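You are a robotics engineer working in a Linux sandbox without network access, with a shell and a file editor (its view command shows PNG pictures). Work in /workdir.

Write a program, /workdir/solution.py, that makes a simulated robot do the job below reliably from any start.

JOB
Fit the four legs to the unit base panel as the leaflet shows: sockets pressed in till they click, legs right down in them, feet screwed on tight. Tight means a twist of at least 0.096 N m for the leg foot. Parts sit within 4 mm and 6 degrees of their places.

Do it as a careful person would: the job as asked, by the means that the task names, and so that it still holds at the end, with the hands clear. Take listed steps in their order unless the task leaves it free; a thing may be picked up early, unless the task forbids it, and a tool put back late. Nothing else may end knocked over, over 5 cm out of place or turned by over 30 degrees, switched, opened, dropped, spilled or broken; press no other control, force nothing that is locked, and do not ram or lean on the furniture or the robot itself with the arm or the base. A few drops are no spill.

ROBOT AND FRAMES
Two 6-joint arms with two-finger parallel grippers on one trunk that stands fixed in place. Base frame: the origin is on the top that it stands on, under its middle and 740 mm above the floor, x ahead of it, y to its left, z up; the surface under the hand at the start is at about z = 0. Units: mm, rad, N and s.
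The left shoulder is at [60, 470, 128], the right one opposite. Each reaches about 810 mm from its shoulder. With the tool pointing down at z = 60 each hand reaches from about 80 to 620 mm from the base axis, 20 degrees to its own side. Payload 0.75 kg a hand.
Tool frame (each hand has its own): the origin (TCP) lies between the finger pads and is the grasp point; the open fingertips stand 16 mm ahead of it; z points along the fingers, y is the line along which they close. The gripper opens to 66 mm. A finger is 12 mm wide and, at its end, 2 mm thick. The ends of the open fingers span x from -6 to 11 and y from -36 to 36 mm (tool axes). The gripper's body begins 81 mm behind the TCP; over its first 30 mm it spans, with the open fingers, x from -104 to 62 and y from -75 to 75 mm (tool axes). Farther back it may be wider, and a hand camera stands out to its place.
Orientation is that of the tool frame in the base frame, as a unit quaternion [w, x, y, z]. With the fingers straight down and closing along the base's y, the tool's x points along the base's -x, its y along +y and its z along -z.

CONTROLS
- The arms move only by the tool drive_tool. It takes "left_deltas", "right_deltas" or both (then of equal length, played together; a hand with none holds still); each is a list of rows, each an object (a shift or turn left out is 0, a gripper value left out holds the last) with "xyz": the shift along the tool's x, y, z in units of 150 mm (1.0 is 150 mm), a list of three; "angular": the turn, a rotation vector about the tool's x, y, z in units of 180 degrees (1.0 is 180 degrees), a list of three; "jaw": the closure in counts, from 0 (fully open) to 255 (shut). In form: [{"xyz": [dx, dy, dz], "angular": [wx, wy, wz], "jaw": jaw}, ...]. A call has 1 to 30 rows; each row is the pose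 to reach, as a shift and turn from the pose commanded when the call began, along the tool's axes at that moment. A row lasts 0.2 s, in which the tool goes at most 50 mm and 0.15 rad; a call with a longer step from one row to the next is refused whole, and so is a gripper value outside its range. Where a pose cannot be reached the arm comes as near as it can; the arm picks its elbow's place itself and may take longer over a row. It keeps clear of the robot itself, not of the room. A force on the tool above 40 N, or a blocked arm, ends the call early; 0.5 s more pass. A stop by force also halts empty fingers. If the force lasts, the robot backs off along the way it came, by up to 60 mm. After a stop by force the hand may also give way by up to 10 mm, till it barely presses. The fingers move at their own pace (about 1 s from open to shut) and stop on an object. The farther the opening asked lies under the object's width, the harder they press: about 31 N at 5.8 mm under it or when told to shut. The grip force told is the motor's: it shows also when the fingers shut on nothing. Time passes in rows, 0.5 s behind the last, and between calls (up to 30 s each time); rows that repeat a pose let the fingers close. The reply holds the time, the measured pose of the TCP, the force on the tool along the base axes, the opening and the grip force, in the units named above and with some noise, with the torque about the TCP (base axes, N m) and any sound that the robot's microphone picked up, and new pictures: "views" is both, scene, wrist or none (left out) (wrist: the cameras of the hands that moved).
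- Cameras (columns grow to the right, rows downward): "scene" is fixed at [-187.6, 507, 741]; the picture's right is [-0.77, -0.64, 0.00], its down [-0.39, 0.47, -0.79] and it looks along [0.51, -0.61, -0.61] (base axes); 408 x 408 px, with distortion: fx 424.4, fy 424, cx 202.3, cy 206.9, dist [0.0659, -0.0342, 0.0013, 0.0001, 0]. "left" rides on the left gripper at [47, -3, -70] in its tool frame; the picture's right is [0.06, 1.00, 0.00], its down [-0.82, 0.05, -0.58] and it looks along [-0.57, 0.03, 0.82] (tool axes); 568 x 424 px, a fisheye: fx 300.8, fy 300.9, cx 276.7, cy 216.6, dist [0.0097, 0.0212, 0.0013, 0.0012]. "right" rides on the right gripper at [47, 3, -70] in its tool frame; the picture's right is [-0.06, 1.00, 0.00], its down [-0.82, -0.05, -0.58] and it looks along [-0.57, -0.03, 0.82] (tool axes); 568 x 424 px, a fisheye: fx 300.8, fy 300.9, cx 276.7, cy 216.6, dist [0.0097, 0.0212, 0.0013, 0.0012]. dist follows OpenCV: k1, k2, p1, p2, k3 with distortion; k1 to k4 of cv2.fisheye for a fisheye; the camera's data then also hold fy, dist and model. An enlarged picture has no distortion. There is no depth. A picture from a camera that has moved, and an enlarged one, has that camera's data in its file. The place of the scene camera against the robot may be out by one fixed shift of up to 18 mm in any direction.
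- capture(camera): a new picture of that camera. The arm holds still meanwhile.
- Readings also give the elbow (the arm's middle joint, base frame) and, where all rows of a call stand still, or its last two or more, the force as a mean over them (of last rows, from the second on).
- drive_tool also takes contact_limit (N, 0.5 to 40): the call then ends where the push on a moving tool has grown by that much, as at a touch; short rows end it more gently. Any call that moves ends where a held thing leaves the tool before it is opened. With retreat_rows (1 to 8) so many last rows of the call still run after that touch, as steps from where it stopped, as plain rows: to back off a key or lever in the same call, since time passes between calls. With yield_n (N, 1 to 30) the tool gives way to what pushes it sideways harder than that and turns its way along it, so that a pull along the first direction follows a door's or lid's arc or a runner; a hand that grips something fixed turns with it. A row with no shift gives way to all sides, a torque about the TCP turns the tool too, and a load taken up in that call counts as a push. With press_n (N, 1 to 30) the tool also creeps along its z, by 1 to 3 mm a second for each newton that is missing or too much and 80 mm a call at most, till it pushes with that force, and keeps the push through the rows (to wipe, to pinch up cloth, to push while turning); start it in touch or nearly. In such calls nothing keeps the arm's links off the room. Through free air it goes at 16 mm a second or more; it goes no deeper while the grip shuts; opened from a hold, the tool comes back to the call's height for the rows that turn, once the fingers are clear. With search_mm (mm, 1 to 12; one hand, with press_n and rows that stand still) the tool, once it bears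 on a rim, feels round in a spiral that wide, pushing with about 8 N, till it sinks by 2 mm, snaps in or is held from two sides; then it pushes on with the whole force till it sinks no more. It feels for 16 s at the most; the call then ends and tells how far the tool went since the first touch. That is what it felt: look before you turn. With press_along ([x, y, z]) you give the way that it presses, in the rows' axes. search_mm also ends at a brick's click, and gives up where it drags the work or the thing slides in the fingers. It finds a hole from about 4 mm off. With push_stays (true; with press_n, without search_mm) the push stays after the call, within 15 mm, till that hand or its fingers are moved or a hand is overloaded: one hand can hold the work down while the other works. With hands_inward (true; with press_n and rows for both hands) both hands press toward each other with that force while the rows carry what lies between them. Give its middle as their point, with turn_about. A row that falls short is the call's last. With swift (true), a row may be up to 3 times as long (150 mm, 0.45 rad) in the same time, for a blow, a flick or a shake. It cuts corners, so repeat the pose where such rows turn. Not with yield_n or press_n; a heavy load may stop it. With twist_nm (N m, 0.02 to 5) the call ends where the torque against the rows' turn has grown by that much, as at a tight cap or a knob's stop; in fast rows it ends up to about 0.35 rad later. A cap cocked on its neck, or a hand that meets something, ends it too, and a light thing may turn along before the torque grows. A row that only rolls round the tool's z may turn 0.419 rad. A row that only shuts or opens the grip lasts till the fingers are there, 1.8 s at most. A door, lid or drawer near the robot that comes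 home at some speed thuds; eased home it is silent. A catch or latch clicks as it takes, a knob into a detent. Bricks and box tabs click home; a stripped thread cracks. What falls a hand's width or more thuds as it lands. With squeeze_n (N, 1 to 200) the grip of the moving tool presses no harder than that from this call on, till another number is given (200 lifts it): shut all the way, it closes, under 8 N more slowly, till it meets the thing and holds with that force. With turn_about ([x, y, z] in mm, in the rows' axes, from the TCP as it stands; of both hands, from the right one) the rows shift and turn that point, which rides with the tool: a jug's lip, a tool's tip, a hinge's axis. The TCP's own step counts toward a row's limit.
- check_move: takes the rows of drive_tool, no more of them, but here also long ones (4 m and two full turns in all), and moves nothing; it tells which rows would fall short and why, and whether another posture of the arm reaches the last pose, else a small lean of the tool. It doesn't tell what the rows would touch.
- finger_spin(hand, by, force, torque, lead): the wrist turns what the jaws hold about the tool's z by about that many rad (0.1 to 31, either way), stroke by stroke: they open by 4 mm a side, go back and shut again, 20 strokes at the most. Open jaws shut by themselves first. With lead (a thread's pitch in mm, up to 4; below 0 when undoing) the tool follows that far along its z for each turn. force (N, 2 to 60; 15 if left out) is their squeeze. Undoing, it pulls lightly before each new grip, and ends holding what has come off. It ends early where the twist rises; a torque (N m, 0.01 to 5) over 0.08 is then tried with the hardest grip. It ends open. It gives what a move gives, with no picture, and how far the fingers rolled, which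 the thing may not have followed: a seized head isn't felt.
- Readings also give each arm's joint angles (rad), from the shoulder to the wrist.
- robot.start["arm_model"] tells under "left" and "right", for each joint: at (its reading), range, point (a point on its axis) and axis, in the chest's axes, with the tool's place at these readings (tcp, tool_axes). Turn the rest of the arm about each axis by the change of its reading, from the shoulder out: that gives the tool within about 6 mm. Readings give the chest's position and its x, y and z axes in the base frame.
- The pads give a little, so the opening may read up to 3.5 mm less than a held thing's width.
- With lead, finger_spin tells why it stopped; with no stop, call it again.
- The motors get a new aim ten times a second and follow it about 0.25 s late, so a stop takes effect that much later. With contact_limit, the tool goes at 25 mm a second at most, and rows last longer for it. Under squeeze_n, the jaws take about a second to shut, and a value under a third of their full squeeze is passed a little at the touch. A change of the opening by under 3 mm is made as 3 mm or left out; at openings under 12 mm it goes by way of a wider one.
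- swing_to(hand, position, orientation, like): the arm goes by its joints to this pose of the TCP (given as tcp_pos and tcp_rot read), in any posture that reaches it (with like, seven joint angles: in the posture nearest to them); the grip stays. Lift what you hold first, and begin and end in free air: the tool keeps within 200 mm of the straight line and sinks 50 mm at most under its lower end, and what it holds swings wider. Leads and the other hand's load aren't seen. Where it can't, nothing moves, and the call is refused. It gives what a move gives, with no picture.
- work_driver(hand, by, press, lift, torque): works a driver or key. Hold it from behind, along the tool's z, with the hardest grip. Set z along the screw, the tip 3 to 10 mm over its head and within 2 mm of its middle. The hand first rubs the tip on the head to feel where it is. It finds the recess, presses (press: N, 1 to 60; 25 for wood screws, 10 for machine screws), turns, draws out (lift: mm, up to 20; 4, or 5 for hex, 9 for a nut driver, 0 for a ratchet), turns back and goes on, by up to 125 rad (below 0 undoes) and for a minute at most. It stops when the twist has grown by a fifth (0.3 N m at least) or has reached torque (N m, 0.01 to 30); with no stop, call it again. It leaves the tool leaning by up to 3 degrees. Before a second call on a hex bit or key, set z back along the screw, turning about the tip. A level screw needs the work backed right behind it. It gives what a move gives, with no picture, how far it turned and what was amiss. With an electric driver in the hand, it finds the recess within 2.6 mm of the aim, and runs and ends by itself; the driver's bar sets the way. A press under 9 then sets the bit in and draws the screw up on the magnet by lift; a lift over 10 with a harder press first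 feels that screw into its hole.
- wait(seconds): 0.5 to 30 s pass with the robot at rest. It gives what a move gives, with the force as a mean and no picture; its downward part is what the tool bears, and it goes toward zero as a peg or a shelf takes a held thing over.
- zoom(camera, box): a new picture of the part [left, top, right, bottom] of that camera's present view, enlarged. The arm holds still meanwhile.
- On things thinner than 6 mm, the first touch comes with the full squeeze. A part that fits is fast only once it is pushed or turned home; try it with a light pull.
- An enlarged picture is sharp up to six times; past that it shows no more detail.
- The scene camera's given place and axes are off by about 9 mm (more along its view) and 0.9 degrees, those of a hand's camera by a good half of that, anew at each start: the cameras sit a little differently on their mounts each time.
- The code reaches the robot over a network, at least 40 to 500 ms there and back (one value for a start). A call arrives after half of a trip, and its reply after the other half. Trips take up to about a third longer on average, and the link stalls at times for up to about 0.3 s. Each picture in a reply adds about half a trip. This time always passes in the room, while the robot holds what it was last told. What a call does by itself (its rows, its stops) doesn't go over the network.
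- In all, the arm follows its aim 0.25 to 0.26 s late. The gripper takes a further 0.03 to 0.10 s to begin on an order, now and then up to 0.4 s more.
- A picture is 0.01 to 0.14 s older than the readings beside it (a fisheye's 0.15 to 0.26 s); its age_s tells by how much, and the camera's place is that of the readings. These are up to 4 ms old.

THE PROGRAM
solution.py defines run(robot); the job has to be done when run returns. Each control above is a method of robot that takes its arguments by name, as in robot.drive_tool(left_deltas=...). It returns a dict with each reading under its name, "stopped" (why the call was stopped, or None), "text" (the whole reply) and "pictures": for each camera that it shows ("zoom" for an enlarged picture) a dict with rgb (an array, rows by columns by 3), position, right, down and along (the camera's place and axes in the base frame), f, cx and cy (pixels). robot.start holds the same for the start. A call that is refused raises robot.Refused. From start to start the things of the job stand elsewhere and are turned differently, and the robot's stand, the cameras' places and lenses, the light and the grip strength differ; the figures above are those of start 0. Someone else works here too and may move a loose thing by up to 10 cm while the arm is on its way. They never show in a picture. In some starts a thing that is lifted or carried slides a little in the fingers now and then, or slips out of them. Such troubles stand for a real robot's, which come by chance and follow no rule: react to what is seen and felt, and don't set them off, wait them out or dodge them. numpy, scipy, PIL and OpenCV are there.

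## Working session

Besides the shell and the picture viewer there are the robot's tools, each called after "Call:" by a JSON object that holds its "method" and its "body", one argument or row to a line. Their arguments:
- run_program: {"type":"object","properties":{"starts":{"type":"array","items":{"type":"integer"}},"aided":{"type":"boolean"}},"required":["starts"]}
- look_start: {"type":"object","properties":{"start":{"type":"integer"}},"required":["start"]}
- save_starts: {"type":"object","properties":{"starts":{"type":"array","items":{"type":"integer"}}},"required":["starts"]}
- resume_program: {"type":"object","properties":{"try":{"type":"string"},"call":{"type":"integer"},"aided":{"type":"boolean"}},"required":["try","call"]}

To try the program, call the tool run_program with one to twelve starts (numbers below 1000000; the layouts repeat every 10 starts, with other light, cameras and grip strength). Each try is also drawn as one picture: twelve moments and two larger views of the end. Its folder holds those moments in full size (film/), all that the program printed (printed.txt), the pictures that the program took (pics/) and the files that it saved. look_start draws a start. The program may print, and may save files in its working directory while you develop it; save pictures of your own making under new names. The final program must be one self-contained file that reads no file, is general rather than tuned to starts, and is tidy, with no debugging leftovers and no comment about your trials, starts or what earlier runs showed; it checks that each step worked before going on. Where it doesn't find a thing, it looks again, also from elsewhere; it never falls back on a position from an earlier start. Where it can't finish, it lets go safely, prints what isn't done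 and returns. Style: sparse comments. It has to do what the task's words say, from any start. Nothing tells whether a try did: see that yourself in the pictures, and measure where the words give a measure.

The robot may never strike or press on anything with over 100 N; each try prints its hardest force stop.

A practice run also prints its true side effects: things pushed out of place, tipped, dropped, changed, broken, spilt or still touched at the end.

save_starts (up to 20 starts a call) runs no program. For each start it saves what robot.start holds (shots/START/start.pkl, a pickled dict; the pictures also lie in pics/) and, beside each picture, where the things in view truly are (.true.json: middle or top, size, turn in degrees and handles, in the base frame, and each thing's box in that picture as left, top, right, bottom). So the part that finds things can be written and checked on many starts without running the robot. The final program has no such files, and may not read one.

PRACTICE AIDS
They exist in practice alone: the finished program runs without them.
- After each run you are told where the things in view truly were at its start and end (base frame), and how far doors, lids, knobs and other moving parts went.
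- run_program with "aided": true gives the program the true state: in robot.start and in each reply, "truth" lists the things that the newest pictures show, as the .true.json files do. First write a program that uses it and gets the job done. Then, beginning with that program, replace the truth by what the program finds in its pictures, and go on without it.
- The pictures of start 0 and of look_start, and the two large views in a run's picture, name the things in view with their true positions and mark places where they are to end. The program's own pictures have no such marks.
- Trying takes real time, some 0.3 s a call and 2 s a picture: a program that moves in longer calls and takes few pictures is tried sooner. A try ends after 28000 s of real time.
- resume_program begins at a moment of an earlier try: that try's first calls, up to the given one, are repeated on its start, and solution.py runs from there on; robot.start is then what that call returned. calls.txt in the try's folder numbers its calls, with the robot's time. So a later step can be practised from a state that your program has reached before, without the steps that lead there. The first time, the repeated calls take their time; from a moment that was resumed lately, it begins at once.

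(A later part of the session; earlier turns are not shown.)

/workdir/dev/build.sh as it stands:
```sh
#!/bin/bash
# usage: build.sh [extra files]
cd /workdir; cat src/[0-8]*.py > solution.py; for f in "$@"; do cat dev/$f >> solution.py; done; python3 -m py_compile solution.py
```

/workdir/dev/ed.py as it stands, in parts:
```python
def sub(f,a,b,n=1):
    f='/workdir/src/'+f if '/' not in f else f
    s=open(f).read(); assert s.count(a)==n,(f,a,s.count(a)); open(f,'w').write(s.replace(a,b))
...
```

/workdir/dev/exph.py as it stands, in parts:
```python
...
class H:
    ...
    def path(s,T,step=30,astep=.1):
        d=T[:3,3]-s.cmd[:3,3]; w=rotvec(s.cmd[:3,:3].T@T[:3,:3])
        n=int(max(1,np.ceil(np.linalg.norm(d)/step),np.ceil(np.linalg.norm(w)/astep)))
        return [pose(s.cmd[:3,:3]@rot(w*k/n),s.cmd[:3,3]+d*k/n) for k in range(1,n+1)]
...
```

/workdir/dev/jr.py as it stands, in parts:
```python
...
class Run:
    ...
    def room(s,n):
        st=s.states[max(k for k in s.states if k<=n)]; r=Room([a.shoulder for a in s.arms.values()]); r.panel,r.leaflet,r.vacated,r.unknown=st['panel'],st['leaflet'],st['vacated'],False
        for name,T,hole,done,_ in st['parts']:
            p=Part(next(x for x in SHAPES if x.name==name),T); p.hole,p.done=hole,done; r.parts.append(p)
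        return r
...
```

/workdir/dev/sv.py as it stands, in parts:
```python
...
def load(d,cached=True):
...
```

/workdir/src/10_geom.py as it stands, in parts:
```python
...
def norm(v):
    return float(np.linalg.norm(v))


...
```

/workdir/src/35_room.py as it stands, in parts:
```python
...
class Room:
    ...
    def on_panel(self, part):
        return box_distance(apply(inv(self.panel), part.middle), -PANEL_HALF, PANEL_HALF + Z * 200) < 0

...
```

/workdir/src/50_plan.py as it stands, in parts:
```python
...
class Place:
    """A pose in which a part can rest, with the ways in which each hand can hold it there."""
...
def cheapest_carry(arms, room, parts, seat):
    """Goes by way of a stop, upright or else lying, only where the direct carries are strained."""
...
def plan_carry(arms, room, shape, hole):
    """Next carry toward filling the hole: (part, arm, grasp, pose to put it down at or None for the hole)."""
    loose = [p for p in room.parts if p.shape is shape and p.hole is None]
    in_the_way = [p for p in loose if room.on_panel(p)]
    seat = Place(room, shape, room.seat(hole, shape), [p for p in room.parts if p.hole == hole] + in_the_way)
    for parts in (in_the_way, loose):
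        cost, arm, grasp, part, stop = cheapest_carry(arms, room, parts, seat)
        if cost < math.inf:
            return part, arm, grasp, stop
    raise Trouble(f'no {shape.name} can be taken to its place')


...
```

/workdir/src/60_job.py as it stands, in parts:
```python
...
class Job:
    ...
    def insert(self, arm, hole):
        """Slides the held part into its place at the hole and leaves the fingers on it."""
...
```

```bash
cd /workdir; cat src/40_arm.py; cat dev/dg.py dev/ed.py dev/lg.sh
```

```text
# ---------------------------------------------------------------- one arm

OPEN = 66.0
# Reading minus command of each joint while it rises and while it falls.
LAG = np.array([(-3, 3), (1, 33), (-4, 14), (-4, 4), (-5, 8), (-5, 5)]) * 1e-3
STIFFNESS = np.array([43, 265, 227, 10, 37, 10]) * 1e3


def stations(A, B, step=45.0, turn=0.14):
    d = gap6(B, A)
    n = max(1, math.ceil(norm(d[:3]) / step), math.ceil(norm(d[3:]) / turn))
    return [pose(rot(d[3:] * k / n) @ A[:3, :3], A[:3, 3] + d[:3] * k / n) for k in range(1, n + 1)]


class Arm:
    def __init__(self, robot, side):
        self.robot, self.side = robot, side
        start, model = robot.start, robot.start['arm_model'][side]
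        chest = pose(np.array(start['chest axes'], float).T, start['chest position'])
        self.live = [i for i, axis in enumerate(model['axis']) if norm(axis) > 0.5]
        self.at, self.limits = np.array(model['at'])[self.live], np.array(model['range'])[self.live]
        self.axes = unit(np.array(model['axis'])[self.live] @ chest[:3, :3].T)
        self.points = apply(chest, np.array(model['point'])[self.live])
        self.home = chest @ pose(Rotation.from_matrix(np.array(model['tool_axes']).T).as_matrix(), model['tcp'])
        self.shoulder = self.points[1]
        self.hand_length = norm(self.home[:3, 3] - self.points[4])
        upper, fore = self.points[2] - self.points[1], self.points[4] - self.points[2]
        self.upper, self.fore = norm(upper), norm(fore)
        self.crook = self.at[2] - angle(upper, fore)
        self.signs = np.sign([self.axes[0, 2], 1, 1, self.axes[3] @ fore, 1, self.axes[5] @ self.home[:3, 2]])
        self.errors, self.lag = np.zeros(16), LAG.copy()
        self.part, self.hold, self.sounds, self.knows_fingers = None, None, '', False
        self.take(start)
        self.wide = start['pictures'][side]
        self.mount = inv(self.read) @ picture_pose(self.wide)
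        self.sent, self.anchored = self.q.copy(), False

    # Kinematics

    def chain(self, q):
        T, axes, points = np.eye(4), [], []
        for axis, point, turn in zip(self.axes, self.points, q - self.at):
            axes.append(T[:3, :3] @ axis)
            points.append(apply(T, point))
            R = rot(axis * turn)
            T = T @ pose(R, point - R @ point)
        T, axes = T @ self.home, np.array(axes)
        return T, np.vstack([np.cross(axes, T[:3, 3] - points).T, axes.T])

    def true(self, q, errors=None):
        """Tool pose with the joints' offsets, their sag and the hand's offset allowed for."""
        e = self.errors if errors is None else errors
        lever = self.chain(q)[1][2] / 400
        T, J = self.chain(q + e[:6] + lever * np.r_[0, e[6:10], 0])
        return T @ exp6(e[10:]), J

    def solve(self, T, q, model):
        for _ in range(25):
            F, J = model(q)
            miss = gap6(T, F)
            if norm(miss[:3]) < 0.02 and norm(miss[3:]) < 1e-4:
                return q
            weights = np.array([1, 1, 1, 200, 200, 200])
            J = J * weights[:, None]
            step = np.linalg.solve(J.T @ J + np.eye(6), J.T @ (miss * weights))
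            q = q + step * min(1, 0.5 / abs(step).max())
        return None

    def heading(self, p):
        return math.atan2(p[1] - self.shoulder[1], p[0] - self.shoulder[0])

    def wrist(self, T):
        return T[:3, 3] - T[:3, 2] * self.hand_length

    def stretch(self, T):
        return norm(self.wrist(T) - self.shoulder) / (self.upper + self.fore)

    def rough(self, T):
        """Joint angles for a pose without the arm's errors, or None near a limit or a singular posture."""
        out, swivel = self.wrist(T) - self.shoulder, self.heading(self.wrist(T))
        if not 0.3 < self.stretch(T) < 0.995:
            return None
        bend = math.acos((out @ out - self.upper ** 2 - self.fore ** 2) / (2 * self.upper * self.fore))
        lean = angle(out, Z) - math.atan2(self.fore * math.sin(bend), self.upper + self.fore * math.cos(bend))
        R = rot(-Y * (lean + bend)) @ rot(-Z * swivel) @ T[:3, :3]
        return self.allowed(self.signs * (swivel, lean - self.crook, bend + self.crook, math.atan2(R[1, 2], R[0, 2]),
                                          angle(R[:, 2], Z), math.atan2(R[2, 1], -R[2, 0])))

    def allowed(self, q, margin=0.06):
        inside = q is not None and np.all(q > self.limits[:, 0] + margin) and np.all(q < self.limits[:, 1] - margin)
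        return q if inside and q[4] > 3.3 * margin and abs(q[3]) < 2.2 - 5 * margin and q[2] > self.crook + 4 * margin else None

    def joints(self, T):
        seed = self.rough(T)
        return None if seed is None else self.allowed(self.solve(T, seed, self.true))

    def aim(self, p, tilt=0.0, roll=0.0):
        """Tool pose at p that points down, leaning away from the shoulder by tilt."""
        R = rot(Z * self.heading(p)) @ rot(Y * (math.pi - tilt)) @ rot(Z * roll)
        return pose(R, p)

    def trace(self, poses):
        q, path = self.q, []
        for T in poses:
            before, q = q, self.allowed(self.solve(T, q, self.true), 0.02)
            if q is None or abs(q - before).max() > 0.7:
                return None
            path.append(q)
        return path

    def between(self, corners):
        """Joint angles in short steps along straight lines through the corners."""
        path = []
        for a, b in zip(corners, corners[1:]):
            speed = self.chain((a + b) / 2)[1] @ (b - a)
            n = max(1, norm(speed[:3]) / 32, norm(speed[3:]) / 0.11, abs(b - a).max() / 0.12)
            path += list(line(a, b, math.ceil(n) + 1)[1:])
        return path

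    # Commands

    def take(self, reply):
        self.reply = reply
        w, x, y, z = reply[self.side + '_tcp_rot']
        self.read = pose(Rotation.from_quat([x, y, z, w]).as_matrix(), reply[self.side + '_tcp_pos'])
        q = np.array(reply[self.side + '_joint angles'])[self.live]
        exact = self.solve(self.read, q, self.chain)
        self.q = q if exact is None else exact
        self.T = self.true(self.q)[0]
        self.width = reply[self.side + '_width']
        self.sounds += str(reply.get('heard') or '')
        self.settled = False

    def send(self, path, jaw=None, **options):
        """Plays joint aims as rows; tells whether they ran to their end."""
        base = self.chain(self.sent)[0]
        poses = [base]
        for q in path:
            poses += stations(poses[-1], self.chain(q)[0])
        for i in range(0, len(poses) - 1, 30):
            steps = [log6(inv(poses[i]) @ T) for T in poses[i + 1:i + 31]]
            rows = [{'xyz': (d[:3] / 150).tolist(), 'angular': (d[3:] / math.pi).tolist()} for d in steps]
            if jaw is not None:
                rows[0]['jaw'] = int(round(255 * (1 - np.clip(jaw / OPEN, 0, 1))))
            self.take(self.robot.drive_tool(**{self.side + '_deltas': rows}, **options))
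            if self.reply['stopped'] or 'out of reach' in self.reply['text']:
                self.sent, self.anchored = self.q.copy(), False
                return False
        self.sent = path[-1]
        return True

    def play(self, path, jaw=None):
        if not self.send(path, jaw):
            raise Trouble(f"the {self.side} arm was stopped: {self.reply['stopped'] or 'out of reach'}")

    def lead(self, path, force=np.zeros(3)):
        """Joint aims that run ahead of path by each joint's friction, and exert the force."""
        aims, last, ahead = [], self.q, self.q - self.sent
        for q in path:
            bend = force @ self.chain(q)[1][:3] / STIFFNESS
            way = q - last + 0.1 * bend
            moving = abs(way) > 4e-4
            ahead = np.where(moving, np.where(way > 0, self.lag[:, 0], self.lag[:, 1]), ahead)
            last = np.where(moving, q, last)
            aims.append(q - ahead + bend)
        return aims

    def follow(self, path, jaw=None):
        before = ([self.q] + path)[-2]
        self.play(self.lead(path), jaw)
        lag, way = self.q - self.sent, (path[-1] < before).astype(int)
        for j in np.flatnonzero(abs(path[-1] - before) > 0.015):
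            known = self.lag[j, way[j]]
            self.lag[j, way[j]] += np.clip(0.3 * (lag[j] - known), -0.003, 0.003)

    def anchor(self):
        """Makes the commanded pose known again; only in free air."""
        if not self.anchored:
            x, y, z, w = Rotation.from_matrix(self.read[:3, :3]).as_quat()
            self.sent = self.q.copy()
            self.take(self.robot.swing_to(hand=self.side, position=self.read[:3, 3].tolist(), orientation=[w, x, y, z],
                                          like=self.reply[self.side + '_joint angles']))
            self.anchored = True

    def move(self, poses):
        path = self.trace(poses)
        if path is None:
            raise Trouble(f'the {self.side} arm cannot take that path')
        self.follow(path)

    def back_off(self, way, distance):
        """Draws away along a straight line, or else upward."""
        for way in (way, Z):
            path = self.trace([shifted(self.T, way * distance * part) for part in (0.05, 0.14, 0.27, 0.45, 0.7, 1)])
            if path:
                return self.follow(path)
        self.follow(self.between([self.q, self.q - np.eye(6)[1] * 0.16]))

    def nudge(self, T, point, way, strict):
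        """Adds to the joints' aims what is missing to T, sparing the joints that would have to turn back."""
        J = self.true(self.q)[1]
        J[:3] += np.cross(J[3:].T, self.T[:3, :3] @ point).T
        miss = np.r_[apply(T, point) - apply(self.T, point), gap6(T, self.T)[3:]]
        step = np.linalg.solve(J, miss if strict else np.r_[way * (miss[:3] @ way), 0, 0, 0])
        free = 0.5 * abs(step) + (0.01, 0, 0, 0, 0, 0) + 1e-4
        W = np.diag([10, 10, 10, 50, 50, 20.0])
        W[:3, :3] -= 9.3 * np.outer(way, way)
        A = W @ J * free
        step += free * np.linalg.solve(A.T @ A + np.eye(6), A.T @ W @ (miss - J @ step))
        self.play([self.sent + step])

    def ease(self, T, point, way):
        """Comes to T along a straight line, on which the joints' friction stays the same."""
        self.move(stations(self.T, shifted(T, way * 56), 15) + [shifted(T, way * h) for h in (44, 34)])
        for h in (25, 17, 11, 6, 3, 0):
            self.nudge(shifted(T, way * h), point, way, h > 15)
        self.origin = (self.T, self.q, self.sent)

    def sunk(self, depth, push=0.0):
        """Joint aims for going on from the end of ease by depth, bearing down with push."""
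        T, q, sent = self.origin
        there = self.solve(shifted(T, -Z * depth), q, self.true)
        if there is None:
            raise Trouble(f'the {self.side} arm cannot go straight down')
        return sent + there - q - push * self.chain(there)[1][2] / STIFFNESS

    def ramp(self, *stages):
        """Rows from the present aims through stages of (aims, number of rows)."""
        path = [self.sent]
        for aims, rows in stages:
            path += list(line(path[-1], aims, rows + 1)[1:])
        return path[1:]

    def grip(self, opening):
        self.play([self.sent], opening)

    def balls(self):
        balls = hand_balls(self.width)
        if self.part:
            own = self.part.shape.balls
            balls = np.vstack([balls, np.c_[apply(self.hold, own[:, :3]), own[:, 3]]])
        return balls

    def look(self, around=None):
        """A picture of the hand's camera, enlarged to the points around if given."""
        if not self.settled:
            self.play([self.sent])
            self.settled = True
        T = self.T @ self.mount
        if around is None:
            pic = self.robot.capture(camera=self.side)['pictures'][self.side]
        else:
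            wide = View(self.wide, T)
            p = np.clip(wide.project(around), 0, wide.size)
            half = np.clip(np.ptp(p, axis=0).max() / 2 + 8, 55, wide.size.min() / 2)
            middle = np.clip((p.min(0) + p.max(0)) / 2, half, wide.size - half)
            box = np.r_[middle - half, middle + half].round().astype(int).tolist()
            pic = self.robot.zoom(camera=self.side, box=box)['pictures']['zoom']
        view = View(pic, T, self.q)
        view.hide_fingers(self.T, self.width)
        return view

    # Calibration

    def find_fingers(self):
        """Sets the camera's place on the hand from how it sees the open fingers."""
        view = self.look(apply(self.T, [(x, y, z) for x in (-18, 18) for y in (-48, 48) for z in (16, -5)]))
        looks = [(view, view.red, np.zeros_like(view.hidden))]
        fit = max((Fit(lambda eye: finger_outline(eye, self.width), looks, self.T, [6, 6, 8, .006, .006, .006],
                       (8, 5, 3, 1.5, 0.8), self.T @ pose(p=(x, y, z)))
                   for x in (-6, 6) for y in (-4, 4) for z in (-8, 8)), key=lambda f: f.count)
        if fit.support < 0.8:
            return False
        self.mount = inv(fit.T) @ view.T
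        return True

    def calibrate(self, views, panel):
        """Fits the arm's errors, all but the swivel's, to views of the panel; gives the panel's pose in this arm's terms."""
        slack = np.r_[np.array([0, 0.5, 0.5, 3, 2, 3, 0.3, 0.3, 1, 0.4]) * DEG, 1, 1, 1.5, np.full(3, 0.6 * DEG)]
        play = np.diag(np.r_[1, 1, 1, np.full(3, 0.15 * DEG)] ** 2)
        x = np.zeros(19)

        def placed(x):
            return panel @ exp6(np.r_[x[16:18] * 100, 0, 0, 0, x[18] * 0.3])

        def misses(x):
            return np.concatenate([W @ log6(inv(self.true(q, x[:16] * slack)[0] @ seen) @ placed(x))
                                   for q, seen, W in sights] + [x])

        for off, support, least in ((90, 0.5, 2), (30, 0.7, 3), (10, 0.8, 3), (6, 0.8, 5)):
            sights = []
            for view in views:
                fit = refind_panel([view], placed(x), off) if off > 10 else fit_panel([view], placed(x), off)
                if fit and fit.support > support and fit.count > 120:
                    sights.append((view.q, inv(self.true(view.q)[0]) @ fit.T, np.linalg.cholesky(np.linalg.inv(fit.cov + play)).T))
            if len(sights) < least:
                return None
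            x = least_squares(misses, x, loss='soft_l1', f_scale=2, max_nfev=10).x
            self.correct(x[:16] * slack, views)
        return placed(x)

    def correct(self, errors, views):
        self.errors = errors
        self.T = self.true(self.q)[0]
        for view in views:
            view.T = self.true(view.q)[0] @ self.mount


def align(arms, panels, views):
    """Sets the swivels' errors so that both arms see the panel in one place, and gives that."""
    def seen(x):
        return [turned(T, Z * turn, arm.shoulder) for arm, T, turn in zip(arms, panels, x)]

    x = least_squares(lambda x: np.r_[gap6(*seen(x)) * (1, 1, 1, 0, 0, 300), x * 20], [0, 0]).x
    for arm, turn, own in zip(arms, x, views):
        arm.correct(arm.errors + np.eye(16)[0] * turn * arm.signs[0], own)
    return seen(x)[0]
import sys,glob,re
for d in sorted(sum([glob.glob('/workdir/runs/%s*'%a) for a in sys.argv[1:]],[])):
    L=open(d+'/log.txt').read().split('\n'); print('==',d.split('/')[-1],L[-2].split()[:2])
    feet=[]; weak=[]; eng=None; carries=0; slides=[]; prev=''
    for l in L:
        w=l.split()
        if len(w)<3 or not w[0].isdigit(): continue
        k=w[2]
        if k=='----': carries+=1; prev='carry'
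        if k=='truth' and w[3]=='placed' and 'DIFF' in l: eng=int(w[-1])
        if k=='strokes': feet.append(dict(h=w[3]+w[4][0],t=int(float(w[5])),s=int(float(w[6])),n=0,k=0,eng=eng,e=None,mz=''))
        if k=='stroke':
            f=feet[-1]; f['n']+=1
            if '-10.]' not in l: f['k']+=1; f['mz']=re.search(r'(True|False) (\S+) q6 (\S+)',l).group(0).replace('True','T').replace('False','F').replace(' q6 ','/')
        if k=='truth' and w[3]=='stroke' and 'DIFF' in l and feet[-1]['eng'] is not None: feet[-1]['e']=(int(w[-1])-feet[-1]['eng']+180)%360-180
        if k=='see':
            g=[float(x) for x in re.findall(r'-?\d+\.\d*',l.split('[')[1])]
            if float(w[5])<0.75: weak.append('%s:%s %s/%s'%(w[0],w[3],w[4],w[5]))
            if max(map(abs,g[:3]))>6 or max(map(abs,g[3:5]))>5: slides.append('%s:%s%s %.0fmm %.0fdeg'%(w[0],'held ' if prev=='held' else '',w[3],sum(x*x for x in g[:3])**.5,sum(x*x for x in g[3:5])**.5))
        if k=='####' or (k=='!' and 'snap' not in l and 'torque grew' not in l): print('  ',w[0],' '.join(w[2:]).replace('drive_tool ','').replace('stopped in ','')[:105])
        prev=k
    print('   carries',carries,'|',' | '.join('%(h)s t%(t)d s%(s)d n%(n)d k%(k)d short=%(e)s %(mz)s'%f for f in feet[:6]))
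    if weak: print('   weak',', '.join(weak[:8]))
    if slides: print('   moved',', '.join(slides[:8]))
def sub(f,a,b,n=1):
    f='/workdir/src/'+f if '/' not in f else f
    s=open(f).read(); assert s.count(a)==n,(f,a,s.count(a)); open(f,'w').write(s.replace(a,b))
def between(f,a,b,new):
    f='/workdir/src/'+f
    s=open(f).read(); i=s.index(a); j=s.index(b,i) if b else len(s); open(f,'w').write(s[:i]+new+s[j:])
#!/bin/bash
# lg.sh RUN FROM-pattern [extra grep -v args]: compact log
r=$1; p=$2; shift 2
sed -n "/$p/,\$p" /workdir/runs/$r*/log.txt | grep -v -e '^  [ F]' -e '^Trace' "$@" | sed "s/; panel.*; DIFF/ DIFF/; s/; panel.*//; s/\.0\([],]\)/\1/g; s/^\([0-9]*\) [0-9]*s /\1 /; s/  */ /g; s/'//g" | cut -c1-170
```

```bash
cd /workdir; python3 - <<'E'
import sys; sys.path.insert(0,'dev')
from ed import *
sub('50_plan.py',"""    in_the_way = [p for p in loose if room.on_panel(p)]
    seat = Place(room, shape, room.seat(hole, shape), [p for p in room.parts if p.hole == hole] + in_the_way)
    for parts in (in_the_way, loose):
        cost, arm, grasp, part, stop = cheapest_carry(arms, room, parts, seat)
""","""    goal, stack = room.seat(hole, shape), [p for p in room.parts if p.hole == hole]
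    in_the_way = sorted((p for p in loose if room.on_panel(p)), key=lambda p: norm(p.middle - goal[:3, 3]))
    for parts in [[p] for p in in_the_way] + [loose]:
        seat = Place(room, shape, goal, stack + [p for p in parts if p in in_the_way])
        cost, arm, grasp, part, stop = cheapest_carry(arms, room, parts, seat)
""")
E
dev/build.sh dbg.py; cat dev/t5.py; cat dev/resume.sh
```

```text
def MAIN(job):
    S=job.missing()[0][0]; rng=np.random.default_rng(SEED); room=job.room
    for part in [p for p in room.parts if p.shape is S and p.hole is None][:NDROP]:
        try:
            place=Place(room,S,part.T,[part]); cost,arm,grasp=best_carry(job.arms,place,place)
            a=part.middle; job.pick(arm,part,grasp)
            for _ in range(50):
                b=apply(room.panel,HOLES[rng.integers(4)]); p=a+(b-a)*rng.uniform(.2,1); p[2]=rng.uniform(130,190)+(S is FOOT)*20
                T=arm.aim(p,rng.uniform(0,.5),rng.uniform(-1,1))
                if arm.joints(T) is not None and room.clearance([T],arm.balls(),[part])[0]>15: break
            job.travel(arm,T); arm.grip(OPEN); arm.part=None; room.parts.remove(part); LOG('dropped',p); room.unknown=True
            arm.back_off(Z,30); room.unknown=False
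        except Trouble as e: LOG('#### test',e); job.free_hands()
    job.robot.wait(seconds=3)
    SNAP(job); finish(job,S)
def finish(job,S):
    global PATIENCE
    PATIENCE=2
    miss=job.missing; job.missing=lambda:[m for m in miss() if m[0] is S]
    job.screw=lambda foot: job.fast.add((FOOT,foot.hole)); job.thread_left=lambda f:0
    sv=job.survey
    def survey(v=None):
        if job.missing():
            sv(v); LOG('TRUE',[(t['name'].split()[-1],[int(x) for x in t['centre']],int(t['tilt'])) for t in job.robot.capture(camera='scene')['truth'] if S.name==t['name'].split()[-1]])
    job.survey=survey; job.work(None); print('left',len(job.missing()))
#!/bin/bash
# resume.sh RUN CALL [extra files]: debug build that starts from a saved state
cd /workdir; r=$1; n=$2; shift 2; dev/build.sh dbg.py "$@"
python3 - >> solution.py <<P
import pickle,glob,zlib,base64
s=pickle.load(open(glob.glob('/workdir/runs/$r*')[0]+'/states.pkl','rb'))
print('RESUME=%r'%base64.b64encode(zlib.compress(pickle.dumps(($n,s[$n])))))
P
```

Call:
{"method": "run_program", "body": {
  "starts": [30,31,32,33,34,35],
  "aided": true
}}

```text
start 30: the program ran to its end; ended at 1557 s after 1238 calls; force stops 0; side effects: none; picture: runs/029_start30/film.png
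truly, at the start (base frame, mm): unit leg middle [376.0, -496.0, 48.0], turned 143.0 degrees; unit leg middle [270.0, -415.0, 48.0], turned -88.0 degrees; unit leg middle [475.0, -380.0, 48.0], turned -103.0 degrees; unit leg middle [568.0, -394.0, 48.0], turned -180.0 degrees; leg socket middle [439.0, 293.0, 22.0], turned 123.0 degrees; leg foot middle [416.0, -670.0, 21.0], turned -141.0 degrees; leg socket middle [501.0, 120.0, 22.0], turned 113.0 degrees; leg foot middle [149.0, -296.0, 21.0], turned -32.0 degrees; leg socket middle [274.0, 215.0, 22.0], turned -89.0 degrees; leg foot middle [493.0, -486.0, 21.0], turned -34.0 degrees; leg socket middle [338.0, 138.0, 28.0], turned -90.0 degrees; leg foot middle [689.0, -534.0, 21.0], turned 80.0 degrees; unit base panel middle [400.0, -150.0, 9.0], turned -90.0 degrees
truly, at the end (base frame, mm): unit leg middle [313.0, -291.0, 71.0], turned 72.0 degrees; unit leg middle [474.0, -292.0, 71.0], turned 179.0 degrees; unit leg middle [315.0, -11.0, 71.0], turned 148.0 degrees; unit leg middle [475.0, -12.0, 71.0], turned 52.0 degrees; leg socket middle [314.0, -291.0, 28.0], turned -156.0 degrees; leg foot middle [315.0, -11.0, 122.0], turned 146.0 degrees; leg socket middle [476.0, -12.0, 28.0], turned 90.0 degrees; leg foot middle [313.0, -291.0, 122.0], turned -153.0 degrees; leg socket middle [474.0, -292.0, 28.0], turned 20.0 degrees; leg foot middle [474.0, -292.0, 122.0], turned -117.0 degrees; leg socket middle [316.0, -11.0, 28.0], turned -112.0 degrees; leg foot middle [475.0, -12.0, 122.0], turned -17.0 degrees; unit base panel middle [395.0, -152.0, 9.0], turned -90.0 degrees
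All sockets, legs and feet are fitted.

start 31: the program ran to its end; ended at 1861 s after 1230 calls; force stops 0; side effects: none; picture: runs/029_start31/film.png
truly, at the start (base frame, mm): unit leg middle [252.0, -438.0, 48.0], turned 76.0 degrees; unit leg middle [337.0, -387.0, 48.0], turned -113.0 degrees; unit leg middle [412.0, -398.0, 48.0], turned 125.0 degrees; unit leg middle [453.0, -471.0, 48.0], turned -70.0 degrees; leg socket middle [483.0, 222.0, 22.0], turned -99.0 degrees; leg foot middle [135.0, -345.0, 21.0], turned 62.0 degrees; leg socket middle [483.0, 141.0, 22.0], turned 5.0 degrees; leg foot middle [218.0, -217.0, 21.0], turned 174.0 degrees; leg socket middle [275.0, 213.0, 22.0], turned -97.0 degrees; leg foot middle [551.0, -507.0, 21.0], turned 157.0 degrees; leg socket middle [338.0, 138.0, 28.0], turned -90.0 degrees; leg foot middle [338.0, -520.0, 21.0], turned -51.0 degrees; unit base panel middle [400.0, -150.0, 9.0], turned -90.0 degrees
truly, at the end (base frame, mm): unit leg middle [317.0, -291.0, 71.0], turned 32.0 degrees; unit leg middle [481.0, -13.0, 71.0], turned 133.0 degrees; unit leg middle [321.0, -11.0, 71.0], turned 10.0 degrees; unit leg middle [477.0, -294.0, 71.0], turned -155.0 degrees; leg socket middle [481.0, -13.0, 28.0], turned -151.0 degrees; leg foot middle [317.0, -291.0, 122.0], turned -21.0 degrees; leg socket middle [477.0, -293.0, 28.0], turned -64.0 degrees; leg foot middle [321.0, -11.0, 122.0], turned 19.0 degrees; leg socket middle [317.0, -291.0, 28.0], turned -9.0 degrees; leg foot middle [481.0, -13.0, 122.0], turned 43.0 degrees; leg socket middle [321.0, -11.0, 28.0], turned -110.0 degrees; leg foot middle [477.0, -294.0, 122.0], turned -124.0 degrees; unit base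 panel middle [399.0, -152.0, 9.0], turned -91.0 degrees
All sockets, legs and feet are fitted.

start 32: the program ran to its end; ended at 1662 s after 1249 calls; force stops 0; side effects: none; picture: runs/029_start32/film.png
truly, at the start (base frame, mm): unit leg middle [227.0, -432.0, 48.0], turned -118.0 degrees; unit leg middle [355.0, -399.0, 48.0], turned 173.0 degrees; unit leg middle [426.0, -377.0, 48.0], turned -100.0 degrees; unit leg middle [604.0, -337.0, 48.0], turned -77.0 degrees; leg socket middle [422.0, 222.0, 28.0], turned -90.0 degrees; leg foot middle [202.0, -580.0, 21.0], turned 84.0 degrees; leg socket middle [422.0, 138.0, 28.0], turned -90.0 degrees; leg foot middle [139.0, -276.0, 21.0], turned -113.0 degrees; leg socket middle [192.0, 240.0, 22.0], turned -131.0 degrees; leg foot middle [459.0, -481.0, 21.0], turned 156.0 degrees; leg socket middle [338.0, 138.0, 28.0], turned -90.0 degrees; leg foot middle [434.0, -619.0, 21.0], turned -167.0 degrees; unit base panel middle [400.0, -150.0, 9.0], turned -90.0 degrees
truly, at the end (base frame, mm): unit leg middle [313.0, -291.0, 71.0], turned 9.0 degrees; unit leg middle [322.0, -11.0, 71.0], turned -28.0 degrees; unit leg middle [473.0, -297.0, 71.0], turned 166.0 degrees; unit leg middle [482.0, -16.0, 71.0], turned 150.0 degrees; leg socket middle [483.0, -17.0, 28.0], turned -119.0 degrees; leg foot middle [313.0, -291.0, 122.0], turned 52.0 degrees; leg socket middle [473.0, -296.0, 28.0], turned -141.0 degrees; leg foot middle [473.0, -297.0, 122.0], turned 93.0 degrees; leg socket middle [313.0, -291.0, 28.0], turned 62.0 degrees; leg foot middle [482.0, -16.0, 122.0], turned -116.0 degrees; leg socket middle [323.0, -11.0, 28.0], turned -112.0 degrees; leg foot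 middle [322.0, -11.0, 122.0], turned 21.0 degrees; unit base panel middle [398.0, -154.0, 9.0], turned -92.0 degrees
All sockets, legs and feet are fitted.

start 33: the program ran to its end; ended at 1912 s after 1416 calls; force stops 0; side effects: none; picture: runs/029_start33/film.png
truly, at the start (base frame, mm): unit leg middle [165.0, -298.0, 48.0], turned -123.0 degrees; unit leg middle [380.0, -447.0, 48.0], turned -68.0 degrees; unit leg middle [415.0, -386.0, 48.0], turned 92.0 degrees; unit leg middle [490.0, -405.0, 48.0], turned -150.0 degrees; leg socket middle [528.0, 110.0, 22.0], turned 168.0 degrees; leg foot middle [198.0, -459.0, 21.0], turned 25.0 degrees; leg socket middle [422.0, 138.0, 28.0], turned -90.0 degrees; leg foot middle [705.0, -360.0, 21.0], turned 14.0 degrees; leg socket middle [338.0, 222.0, 28.0], turned -90.0 degrees; leg foot middle [401.0, -577.0, 21.0], turned -80.0 degrees; leg socket middle [338.0, 138.0, 28.0], turned -90.0 degrees; leg foot middle [670.0, -554.0, 21.0], turned 111.0 degrees; unit base panel middle [400.0, -150.0, 9.0], turned -90.0 degrees
truly, at the end (base frame, mm): unit leg middle [312.0, -287.0, 71.0], turned 128.0 degrees; unit leg middle [480.0, -12.0, 71.0], turned 156.0 degrees; unit leg middle [472.0, -292.0, 71.0], turned -1.0 degrees; unit leg middle [320.0, -7.0, 71.0], turned 9.0 degrees; leg socket middle [312.0, -287.0, 28.0], turned 16.0 degrees; leg foot middle [312.0, -287.0, 122.0], turned 10.0 degrees; leg socket middle [480.0, -12.0, 28.0], turned -120.0 degrees; leg foot middle [472.0, -292.0, 122.0], turned -85.0 degrees; leg socket middle [320.0, -7.0, 28.0], turned -114.0 degrees; leg foot middle [320.0, -7.0, 122.0], turned 109.0 degrees; leg socket middle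 [472.0, -292.0, 28.0], turned 106.0 degrees; leg foot middle [480.0, -12.0, 122.0], turned -4.0 degrees; unit base panel middle [396.0, -150.0, 9.0], turned -92.0 degrees
Trouble: the fingers missed the socket
Trouble: the right arm was stopped: out of reach
Trouble: the right arm was stopped: out of reach
All sockets, legs and feet are fitted.

start 34: the program ran to its end; ended at 1666 s after 1246 calls; force stops 0; side effects: none; picture: runs/029_start34/film.png
truly, at the start (base frame, mm): unit leg middle [196.0, -270.0, 48.0], turned 128.0 degrees; unit leg middle [323.0, -399.0, 48.0], turned 66.0 degrees; unit leg middle [392.0, -393.0, 48.0], turned -89.0 degrees; unit leg middle [436.0, -444.0, 48.0], turned -97.0 degrees; leg socket middle [476.0, 278.0, 22.0], turned 62.0 degrees; leg foot middle [215.0, -477.0, 21.0], turned -84.0 degrees; leg socket middle [422.0, 138.0, 28.0], turned -90.0 degrees; leg foot middle [435.0, -640.0, 21.0], turned -5.0 degrees; leg socket middle [338.0, 222.0, 28.0], turned -90.0 degrees; leg foot middle [400.0, -537.0, 21.0], turned 0.0 degrees; leg socket middle [316.0, 73.0, 22.0], turned 0.0 degrees; leg foot middle [519.0, -511.0, 21.0], turned -135.0 degrees; unit base panel middle [400.0, -150.0, 9.0], turned -90.0 degrees; leaflet middle [649.0, -212.0, 133.0], turned -90.0 degrees
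truly, at the end (base frame, mm): unit leg middle [317.0, -11.0, 71.0], turned -31.0 degrees; unit leg middle [477.0, -11.0, 71.0], turned -51.0 degrees; unit leg middle [317.0, -291.0, 71.0], turned -172.0 degrees; unit leg middle [477.0, -291.0, 71.0], turned -162.0 degrees; leg socket middle [477.0, -291.0, 28.0], turned -79.0 degrees; leg foot middle [317.0, -291.0, 122.0], turned -156.0 degrees; leg socket middle [317.0, -11.0, 28.0], turned -119.0 degrees; leg foot middle [477.0, -11.0, 122.0], turned 47.0 degrees; leg socket middle [317.0, -291.0, 28.0], turned 4.0 degrees; leg foot middle [477.0, -291.0, 122.0], turned -68.0 degrees; leg socket middle [477.0, -11.0, 28.0], turned 39.0 degrees; leg foot middle [317.0, -11.0, 122.0], turned 136.0 degrees; unit base panel middle [397.0, -151.0, 9.0], turned -90.0 degrees
All sockets, legs and feet are fitted.

start 35: the program ran to its end; ended at 2042 s after 1255 calls; force stops 0; side effects: none; picture: runs/029_start35/film.png
truly, at the start (base frame, mm): unit leg middle [125.0, -312.0, 48.0], turned 107.0 degrees; unit leg middle [292.0, -416.0, 48.0], turned 36.0 degrees; unit leg middle [436.0, -423.0, 48.0], turned -101.0 degrees; unit leg middle [668.0, -377.0, 48.0], turned 80.0 degrees; leg socket middle [580.0, 241.0, 22.0], turned -153.0 degrees; leg foot middle [238.0, -519.0, 21.0], turned 58.0 degrees; leg socket middle [490.0, 144.0, 22.0], turned 72.0 degrees; leg foot middle [379.0, -631.0, 21.0], turned -54.0 degrees; leg socket middle [458.0, 333.0, 22.0], turned -174.0 degrees; leg foot middle [515.0, -536.0, 21.0], turned 61.0 degrees; leg socket middle [338.0, 138.0, 28.0], turned -90.0 degrees; leg foot middle [750.0, -400.0, 21.0], turned 142.0 degrees; unit base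 panel middle [400.0, -150.0, 9.0], turned -90.0 degrees
truly, at the end (base frame, mm): unit leg middle [319.0, -293.0, 71.0], turned -178.0 degrees; unit leg middle [322.0, -13.0, 71.0], turned -161.0 degrees; unit leg middle [479.0, -295.0, 71.0], turned 166.0 degrees; unit leg middle [482.0, -15.0, 71.0], turned -53.0 degrees; leg socket middle [479.0, -295.0, 28.0], turned 136.0 degrees; leg foot middle [479.0, -295.0, 122.0], turned 62.0 degrees; leg socket middle [482.0, -15.0, 28.0], turned 20.0 degrees; leg foot middle [322.0, -13.0, 122.0], turned 147.0 degrees; leg socket middle [319.0, -293.0, 28.0], turned -104.0 degrees; leg foot middle [482.0, -15.0, 122.0], turned 44.0 degrees; leg socket middle [322.0, -13.0, 28.0], turned -107.0 degrees; leg foot middle [319.0, -293.0, 122.0], turned 66.0 degrees; unit base panel middle [400.0, -154.0, 9.0], turned -91.0 degrees
All sockets, legs and feet are fitted.
```

```bash
cd /workdir; python3 dev/dg.py 029
```

```text
== 029_start30 ['1237', '1552s']
   carries 14 | 3r t44 s110 n12 k1 short=-1 T 0.42/39 | 1r t30 s170 n8 k1 short=0 T 0.23/33 | 2r t0 s190 n7 k1 short=0 T 0.41/48 | 0r t0 s190 n7 k1 short=0 T 0.34/39
== 029_start31 ['1229', '1855s']
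   carries 14 | 3r t44 s110 n12 k1 short=0 T 0.43/46 | 1r t30 s170 n8 k1 short=0 T 0.48/44 | 2r t0 s190 n7 k1 short=1 T 0.31/44 | 0r t0 s190 n7 k1 short=0 T 0.28/41
   weak 306:leg 141/0.73
== 029_start32 ['1248', '1656s']
   carries 14 | 3r t44 s110 n12 k1 short=0 T 0.37/32 | 1r t30 s160 n9 k1 short=-1 T 0.35/30 | 2r t0 s190 n7 k1 short=1 T 0.42/42 | 0r t0 s190 n7 k1 short=0 T 0.31/43
   weak 257:socket 67/0.71, 377:leg 73/0.74
== 029_start33 ['1415', '1907s']
   113 #### trouble the fingers missed the socket
   289 ! right hand out of reach, approached as far as the arm can: row 1 (row 1: the arm can't take that pose f
   289 #### trouble the right arm was stopped: out of reach
   1170 ! right hand out of reach, approached as far as the arm can: row 1 (row 1: the arm can't take that pose f
   1170 #### trouble the right arm was stopped: out of reach
   carries 14 | 3r t44 s110 n12 k1 short=0 T 0.45/31 | 1r t20 s160 n9 k1 short=0 T 0.22/18 | 2r t0 s190 n7 k1 short=0 T 0.29/49 | 0r t0 s190 n7 k1 short=-33 T 0.35/44
   weak 816:leg 59/0.71
== 029_start34 ['1245', '1660s']
   carries 14 | 3r t44 s120 n11 k1 short=0 T 0.46/42 | 1r t30 s170 n8 k1 short=1 T 0.34/37 | 2r t0 s190 n7 k1 short=1 T 0.38/52 | 0r t0 s190 n7 k1 short=0 T 0.34/50
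   weak 330:leg 140/0.72
== 029_start35 ['1254', '2036s']
   carries 14 | 3r t44 s110 n12 k1 short=-1 T 0.47/59 | 1r t20 s160 n9 k1 short=1 T 0.19/33 | 2r t0 s190 n7 k1 short=0 T 0.48/50 | 0r t0 s190 n7 k1 short=0 T 0.44/54
```

```bash
cd /workdir; sed -n '/^1[01][0-9] /p' runs/029_start33/log.txt | head -20 | cut -c1-220; echo ......; awk '$1>=270 && $1<=300' runs/029_start33/log.txt | cut -c1-220; echo ....; awk '$1>=1140' runs/029_start33/log.txt | sed "s/; panel.*; DIFF/ DIFF/; s/  */ /g" | cut -c1-200 | grep -v ' see foot' | head -70
```

```text
102 114s panel 1503 0.95 [-0.2  0.5  0.5 -0.2  0.1 -0. ]
102 114s STOCK 12 panel [ 399.6 -147.7    0.2] leaflet True s(420,139,28|0) s(336,139,28|0) s(526,111,22|0) l(490,-402,48|0) f(705,-357,20|0) s(336,223,28|0) l(416,-384,47|0) l(381,-445,48|0) l(165,-296,48|0) f(198,-457,
102 114s ---- carry socket 3 left [526.9 111.6  22.3] 30.00 False
105 141s see socket 122 0.97 [ 0.3 -0.2  0.1 -0.  -0.2 -0. ]
112 148s at [-0.1 -0.8 -0.4  0.4  0.2  0.3]
113 149s #### trouble the fingers missed the socket
......
271 346s held
273 347s see socket 71 0.96 [-0.1  0.  -0.9 -0.1 -0.2 -0. ]
274 347s panel 106 0.96 [ 0.2  0.3  0.1  0.   0.1 -0.1]
281 355s over [-0.   0.9  0.7 -0.4  0.3 -0.2]
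282 355s    truth over socket [480, -290, 43] y115 t0; panel [399, -148, 9] y-90 t0; 
283 356s sunk 0 12.53
284 357s sunk 0 12.42
285 358s sunk 3 11.45
286 360s sunk 6 9.15
287 361s sunk 9 2.49
288 362s    ! drive_tool heard: snap
288 362s sunk 9 -2.27
289 364s    ! drive_tool right hand out of reach, approached as far as the arm can: row 1 (row 1: the arm can't take that pose from this posture; short by 
289 364s #### trouble the right arm was stopped: out of reach
....
1147 1541s at [-0.8 -0.5 -1. -0. 1.3 -0.2]
1149 1544s held
1152 1550s held
1155 1550s panel 39 1.00 [-2.6 -0.1 0. 0. 0. 0. ]
1156 1550s see leg 45 0.90 [-0.1 -0.4 0. 0.8 -0.5 -0. ]
1163 1559s over [ 0.3 0.3 0.4 -0.4 -0.1 0. ]
1164 1559s truth over foot [315, -291, 141] y114 t2; leg [316, -291, 71] y-129 t0; socket [316, -291, 28] y22 t0 DIFF 243
1165 1560s sunk 0 2.36
1166 1561s sunk 0 2.05
1167 1563s sunk 3 1.85
1168 1564s sunk 6 1.88
1169 1565s sunk 9 -1.40
1170 1568s ! drive_tool right hand out of reach, approached as far as the arm can: row 1 (row 1: the arm can't take that pose from this posture; short by 
1170 1568s #### trouble the right arm was stopped: out of reach
1234 1643s panel 764 0.95 [-0.2 -3.1 1.5 -0.1 0.1 0.1]
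1234 1643s STOCK 12 panel [ 398.1 -150.7 -0.7] leaflet True s0+ l0- f0- s1+ l1- f1+ s2+ l2- f2+ s3+ l3- f3+
1234 1643s strokes 0 right 0.00 190.00
1245 1660s at [ 0.4 -0.2 0.4 0.1 -0.1 -0.5]
1247 1668s stroke 13.97 [ -0. -0. -10.] False 0.05 q6 6 F1 0.3 [-0.9 0.6 -0.3]
1251 1673s truth stroke foot [317, -291, 132] y-74 t0; leg [317, -291, 71] y-129 t0; socket [316, -291, 28] y22 t0 DIFF 55
1262 1688s at [ 0.3 0.5 -0.5 -0. -0.2 -0.6]
1264 1696s stroke 11.53 [ -0. -0. -10.] False 0.08 q6 6 F1 -0.1 [-2.1 0.5 -0.4]
1268 1701s truth stroke foot [317, -291, 129] y96 t0; leg [317, -291, 71] y-133 t0; socket [316, -291, 28] y22 t0 DIFF 229
1278 1716s at [ 0.4 0.1 -0.2 0.2 -0.1 0. ]
1280 1724s stroke 9.54 [ -0. -0. -10.] False 0.03 q6 14 F1 0.2 [ 0.5 1.5 -0.8]
1284 1728s truth stroke foot [317, -292, 127] y-93 t0; leg [317, -292, 71] y-137 t0; socket [316, -291, 28] y22 t0 DIFF 44
1295 1744s at [ 0.1 -0.2 -0.1 -0.1 0.3 0.1]
1297 1752s stroke 7.51 [ -0. -0. -10.] False 0.04 q6 9 F1 -0.3 [-2.5 3. -0.1]
1301 1756s truth stroke foot [316, -292, 125] y78 t0; leg [316, -292, 71] y-141 t0; socket [316, -291, 28] y22 t0 DIFF 219
1312 1771s at [-0.5 0.2 0.3 -0.2 0.3 0.1]
1314 1779s stroke 5.63 [ -0. -0. -10.] False 0.08 q6 12 F1 0.2 [-2.1 1.4 -0.3]
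1318 1784s truth stroke foot [317, -291, 123] y-113 t0; leg [317, -291, 71] y-147 t0; socket [316, -291, 28] y22 t0 DIFF 34
1329 1800s at [ 0.7 -0.1 0.3 -0.2 -0. -0.4]
1331 1808s stroke 3.10 [ -0. -0. -10.] False 0.16 q6 15 F1 -0.1 [-1.5 1. 0.5]
1335 1812s truth stroke foot [316, -292, 122] y59 t0; leg [316, -292, 71] y163 t0; socket [316, -292, 28] y21 t0 DIFF 256
1345 1825s at [-0.7 -0.1 0. -0.1 -0.1 -0.1]
1348 1829s ! drive_tool stopped in row 3 (right hand): the torque grew by the amount asked; the commanded pose is now the measured one
1349 1831s stroke 1.62 [ -0.9 1.2 -13. ] True 0.35 q6 44 F1 1.9 [-3.8 4. 1. ]
1353 1836s truth stroke foot [312, -287, 122] y10 t0; leg [312, -287, 71] y128 t0; socket [312, -287, 28] y16 t0 DIFF 242
1415 1907s panel 549 1.00 [-2.5 2.6 -0.2 0. 0. -0.9]
1415 1907s STOCK 12 panel [ 395.6 -148.1 -1.6] leaflet True s0+ l0- f0+ s1+ l1- f1+ s2+ l2- f2+ s3+ l3- f3+
```

```bash
cd /workdir; python3 - <<'E'
import pickle
L=pickle.load(open('runs/029_start33/log.pkl','rb'))
for n in (289,1170):
  for i in range(n-3,n+1):
    name,kw,r=L[i-1]
    print(i,name,{k:(len(v) if isinstance(v,list) else v) for k,v in kw.items()},r.get('right_joint angles'),r.get('right_tcp_pos'))
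  print(L[n-1][2]['text'][:600]); print(L[n-1][1])
E
```

```text
286 drive_tool {'right_deltas': 3} [0.675, 0.716, 0.0, 1.253, -0.634, 1.63, 2.269] [481.0, -283.7, 55.2]
287 drive_tool {'right_deltas': 3} [0.667, 0.723, 0.0, 1.253, -0.602, 1.621, 2.271] [479.5, -283.8, 48.4]
288 drive_tool {'right_deltas': 3} [0.66, 0.73, 0.0, 1.255, -0.597, 1.613, 2.267] [480.3, -286.1, 43.6]
289 drive_tool {'right_deltas': 1} [0.66, 0.728, 0.0, 1.257, -0.599, 1.613, 2.271] [480.3, -286.0, 43.9]
t: 364.3
left_tcp_pos: [317.2, 469.8, 274.8]
left_tcp_rot: [0.016, 0.0, 1.0, 0.003]
left_wrist_force: [2.7, 0.8, 0.5]
left_mean force: [2.58, 0.22, 0.21]
left_moment: [-0.02, -0.04, -0.01]
left_width: 65.9
left_finger_force: 0.1
left_joint angles: [0.005, -0.346, 0.0, 1.77, -0.007, 1.688, 0.003]
left_elbow: [14.1, 470.0, 429.9]
right_tcp_pos: [480.3, -286.0, 43.9]
right_tcp_rot: [0.265, 0.633, 0.684, -0.246]
right_wrist_force: [3.9, 3.0, 0.5]
right_mean force: [3.57, 3.25, 1.12]
right_moment: [-0.32, 0.22, -0.17]
right_width: 65.8
right_finger_force: 0.0
right_joint angles: [0.66, 0.728, 0.0, 
{'right_deltas': [{'xyz': [0.0, 0.0, 0.0], 'angular': [0.0, 0.0, 0.0], 'jaw': 0}]}
1167 drive_tool {'right_deltas': 3} [0.895, 0.232, 0.0, 1.707, -0.475, 1.81, -0.637] [317.0, -290.8, 153.8]
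1168 drive_tool {'right_deltas': 3} [0.894, 0.229, 0.0, 1.707, -0.464, 1.805, -0.628] [316.3, -289.9, 153.8]
1169 drive_tool {'right_deltas': 3} [0.89, 0.227, 0.0, 1.707, -0.435, 1.789, -0.625] [313.9, -286.6, 150.4]
1170 drive_tool {'right_deltas': 1} [0.89, 0.227, 0.0, 1.707, -0.436, 1.791, -0.627] [314.0, -286.9, 150.7]
t: 1567.5
left_tcp_pos: [312.9, 472.5, 278.3]
left_tcp_rot: [0.018, -0.006, 1.0, 0.006]
left_wrist_force: [0.0, 0.2, 1.1]
left_mean force: [-0.04, 0.19, 0.29]
left_moment: [-0.03, -0.04, 0.02]
left_width: 66.0
left_finger_force: 0.0
left_joint angles: [0.0, -0.361, 0.0, 1.77, -0.012, 1.696, 0.009]
left_elbow: [10.0, 470.0, 429.9]
right_tcp_pos: [314.0, -286.9, 150.7]
right_tcp_rot: [-0.249, -0.654, 0.669, -0.251]
right_wrist_force: [0.1, 0.2, -0.3]
right_mean force: [-0.1, -0.63, 0.26]
right_moment: [-0.06, 0.02, -0.02]
right_width: 65.8
right_finger_force: 0.1
right_joint angles: [0.89, 0.227
{'right_deltas': [{'xyz': [0.0, 0.0, 0.0], 'angular': [0.0, 0.0, 0.0], 'jaw': 0}]}
```

```bash
cd /workdir; python3 - <<'E'
import pickle
L=pickle.load(open('runs/029_start33/log.pkl','rb'))
for n in (289,1170):
  print([l for l in L[n-1][2]['text'].split('\n') if 'reach' in l])
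  print(L[n-2][1]['right_deltas'][-1])
for i in range(110,116): print(i,L[i-1][0],L[i-1][2].get('left_width'),L[i-1][2].get('left_finger_force'),L[i-1][2].get('left_tcp_pos'))
E
grep STOCK runs/029_start33/log.txt | head -3 | cut -c1-330; grep -h 'out of reach' runs/02[4-9]*/log.txt | grep '!' | cut -c1-200
```

```text
["right hand out of reach, approached as far as the arm can: row 1 (row 1: the arm can't take that pose from this posture; short by 0.0 mm and 0.07 rad)"]
{'xyz': [0.009132785644192154, 0.0005139845259706514, 0.01078939957435883], 'angular': [-1.0206966292162175e-05, -6.43204112029467e-05, 0.00010362636224730918]}
["right hand out of reach, approached as far as the arm can: row 1 (row 1: the arm can't take that pose from this posture; short by 0.0 mm and 0.052 rad)"]
{'xyz': [-0.03227788445311224, 0.02130246133241485, 0.008697430142772475], 'angular': [-0.005396217625815892, -0.005314673874186354, -0.0022931815484760003]}
110 drive_tool 66.0 0.0 [524.6, 109.2, 43.8]
111 drive_tool 66.0 0.1 [526.4, 108.6, 41.7]
112 drive_tool 66.0 0.1 [527.3, 108.1, 39.8]
113 drive_tool 0.0 19.7 [528.7, 108.0, 39.5]
114 drive_tool 66.0 0.1 [528.3, 107.8, 39.5]
115 drive_tool 66.0 0.0 [498.5, 134.7, 96.2]
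102 114s STOCK 12 panel [ 399.6 -147.7    0.2] leaflet True s(420,139,28|0) s(336,139,28|0) s(526,111,22|0) l(490,-402,48|0) f(705,-357,20|0) s(336,223,28|0) l(416,-384,47|0) l(381,-445,48|0) l(165,-296,48|0) f(198,-457,20|0) f(401,-574,21|0) f(670,-551,20|0)
177 226s STOCK 12 panel [ 399.4 -147.9    0.2] leaflet True s(420,139,28|0) s(336,139,28|1) l(490,-402,48|0) f(705,-357,20|0) s(336,222,28|0) l(415,-383,49|0) l(380,-445,49|0) l(164,-296,48|0) f(198,-457,21|0) f(401,-574,21|0) f(671,-551,20|0) s(554,183,21|29)
353 441s STOCK 12 panel [ 397.3 -146.2    0.2] leaflet True s1+ s2+ s3+ l(490,-402,48|0) f(706,-356,19|0) l(415,-384,48|0) l(381,-445,48|0) l(164,-297,48|0) f(198,-457,21|0) f(401,-575,21|0) f(671,-551,19|0) s(556,212,20|26)
289 364s    ! drive_tool right hand out of reach, approached as far as the arm can: row 1 (row 1: the arm can't take that pose from this posture; short by 
1170 1568s    ! drive_tool right hand out of reach, approached as far as the arm can: row 1 (row 1: the arm can't take that pose from this posture; short by 
```

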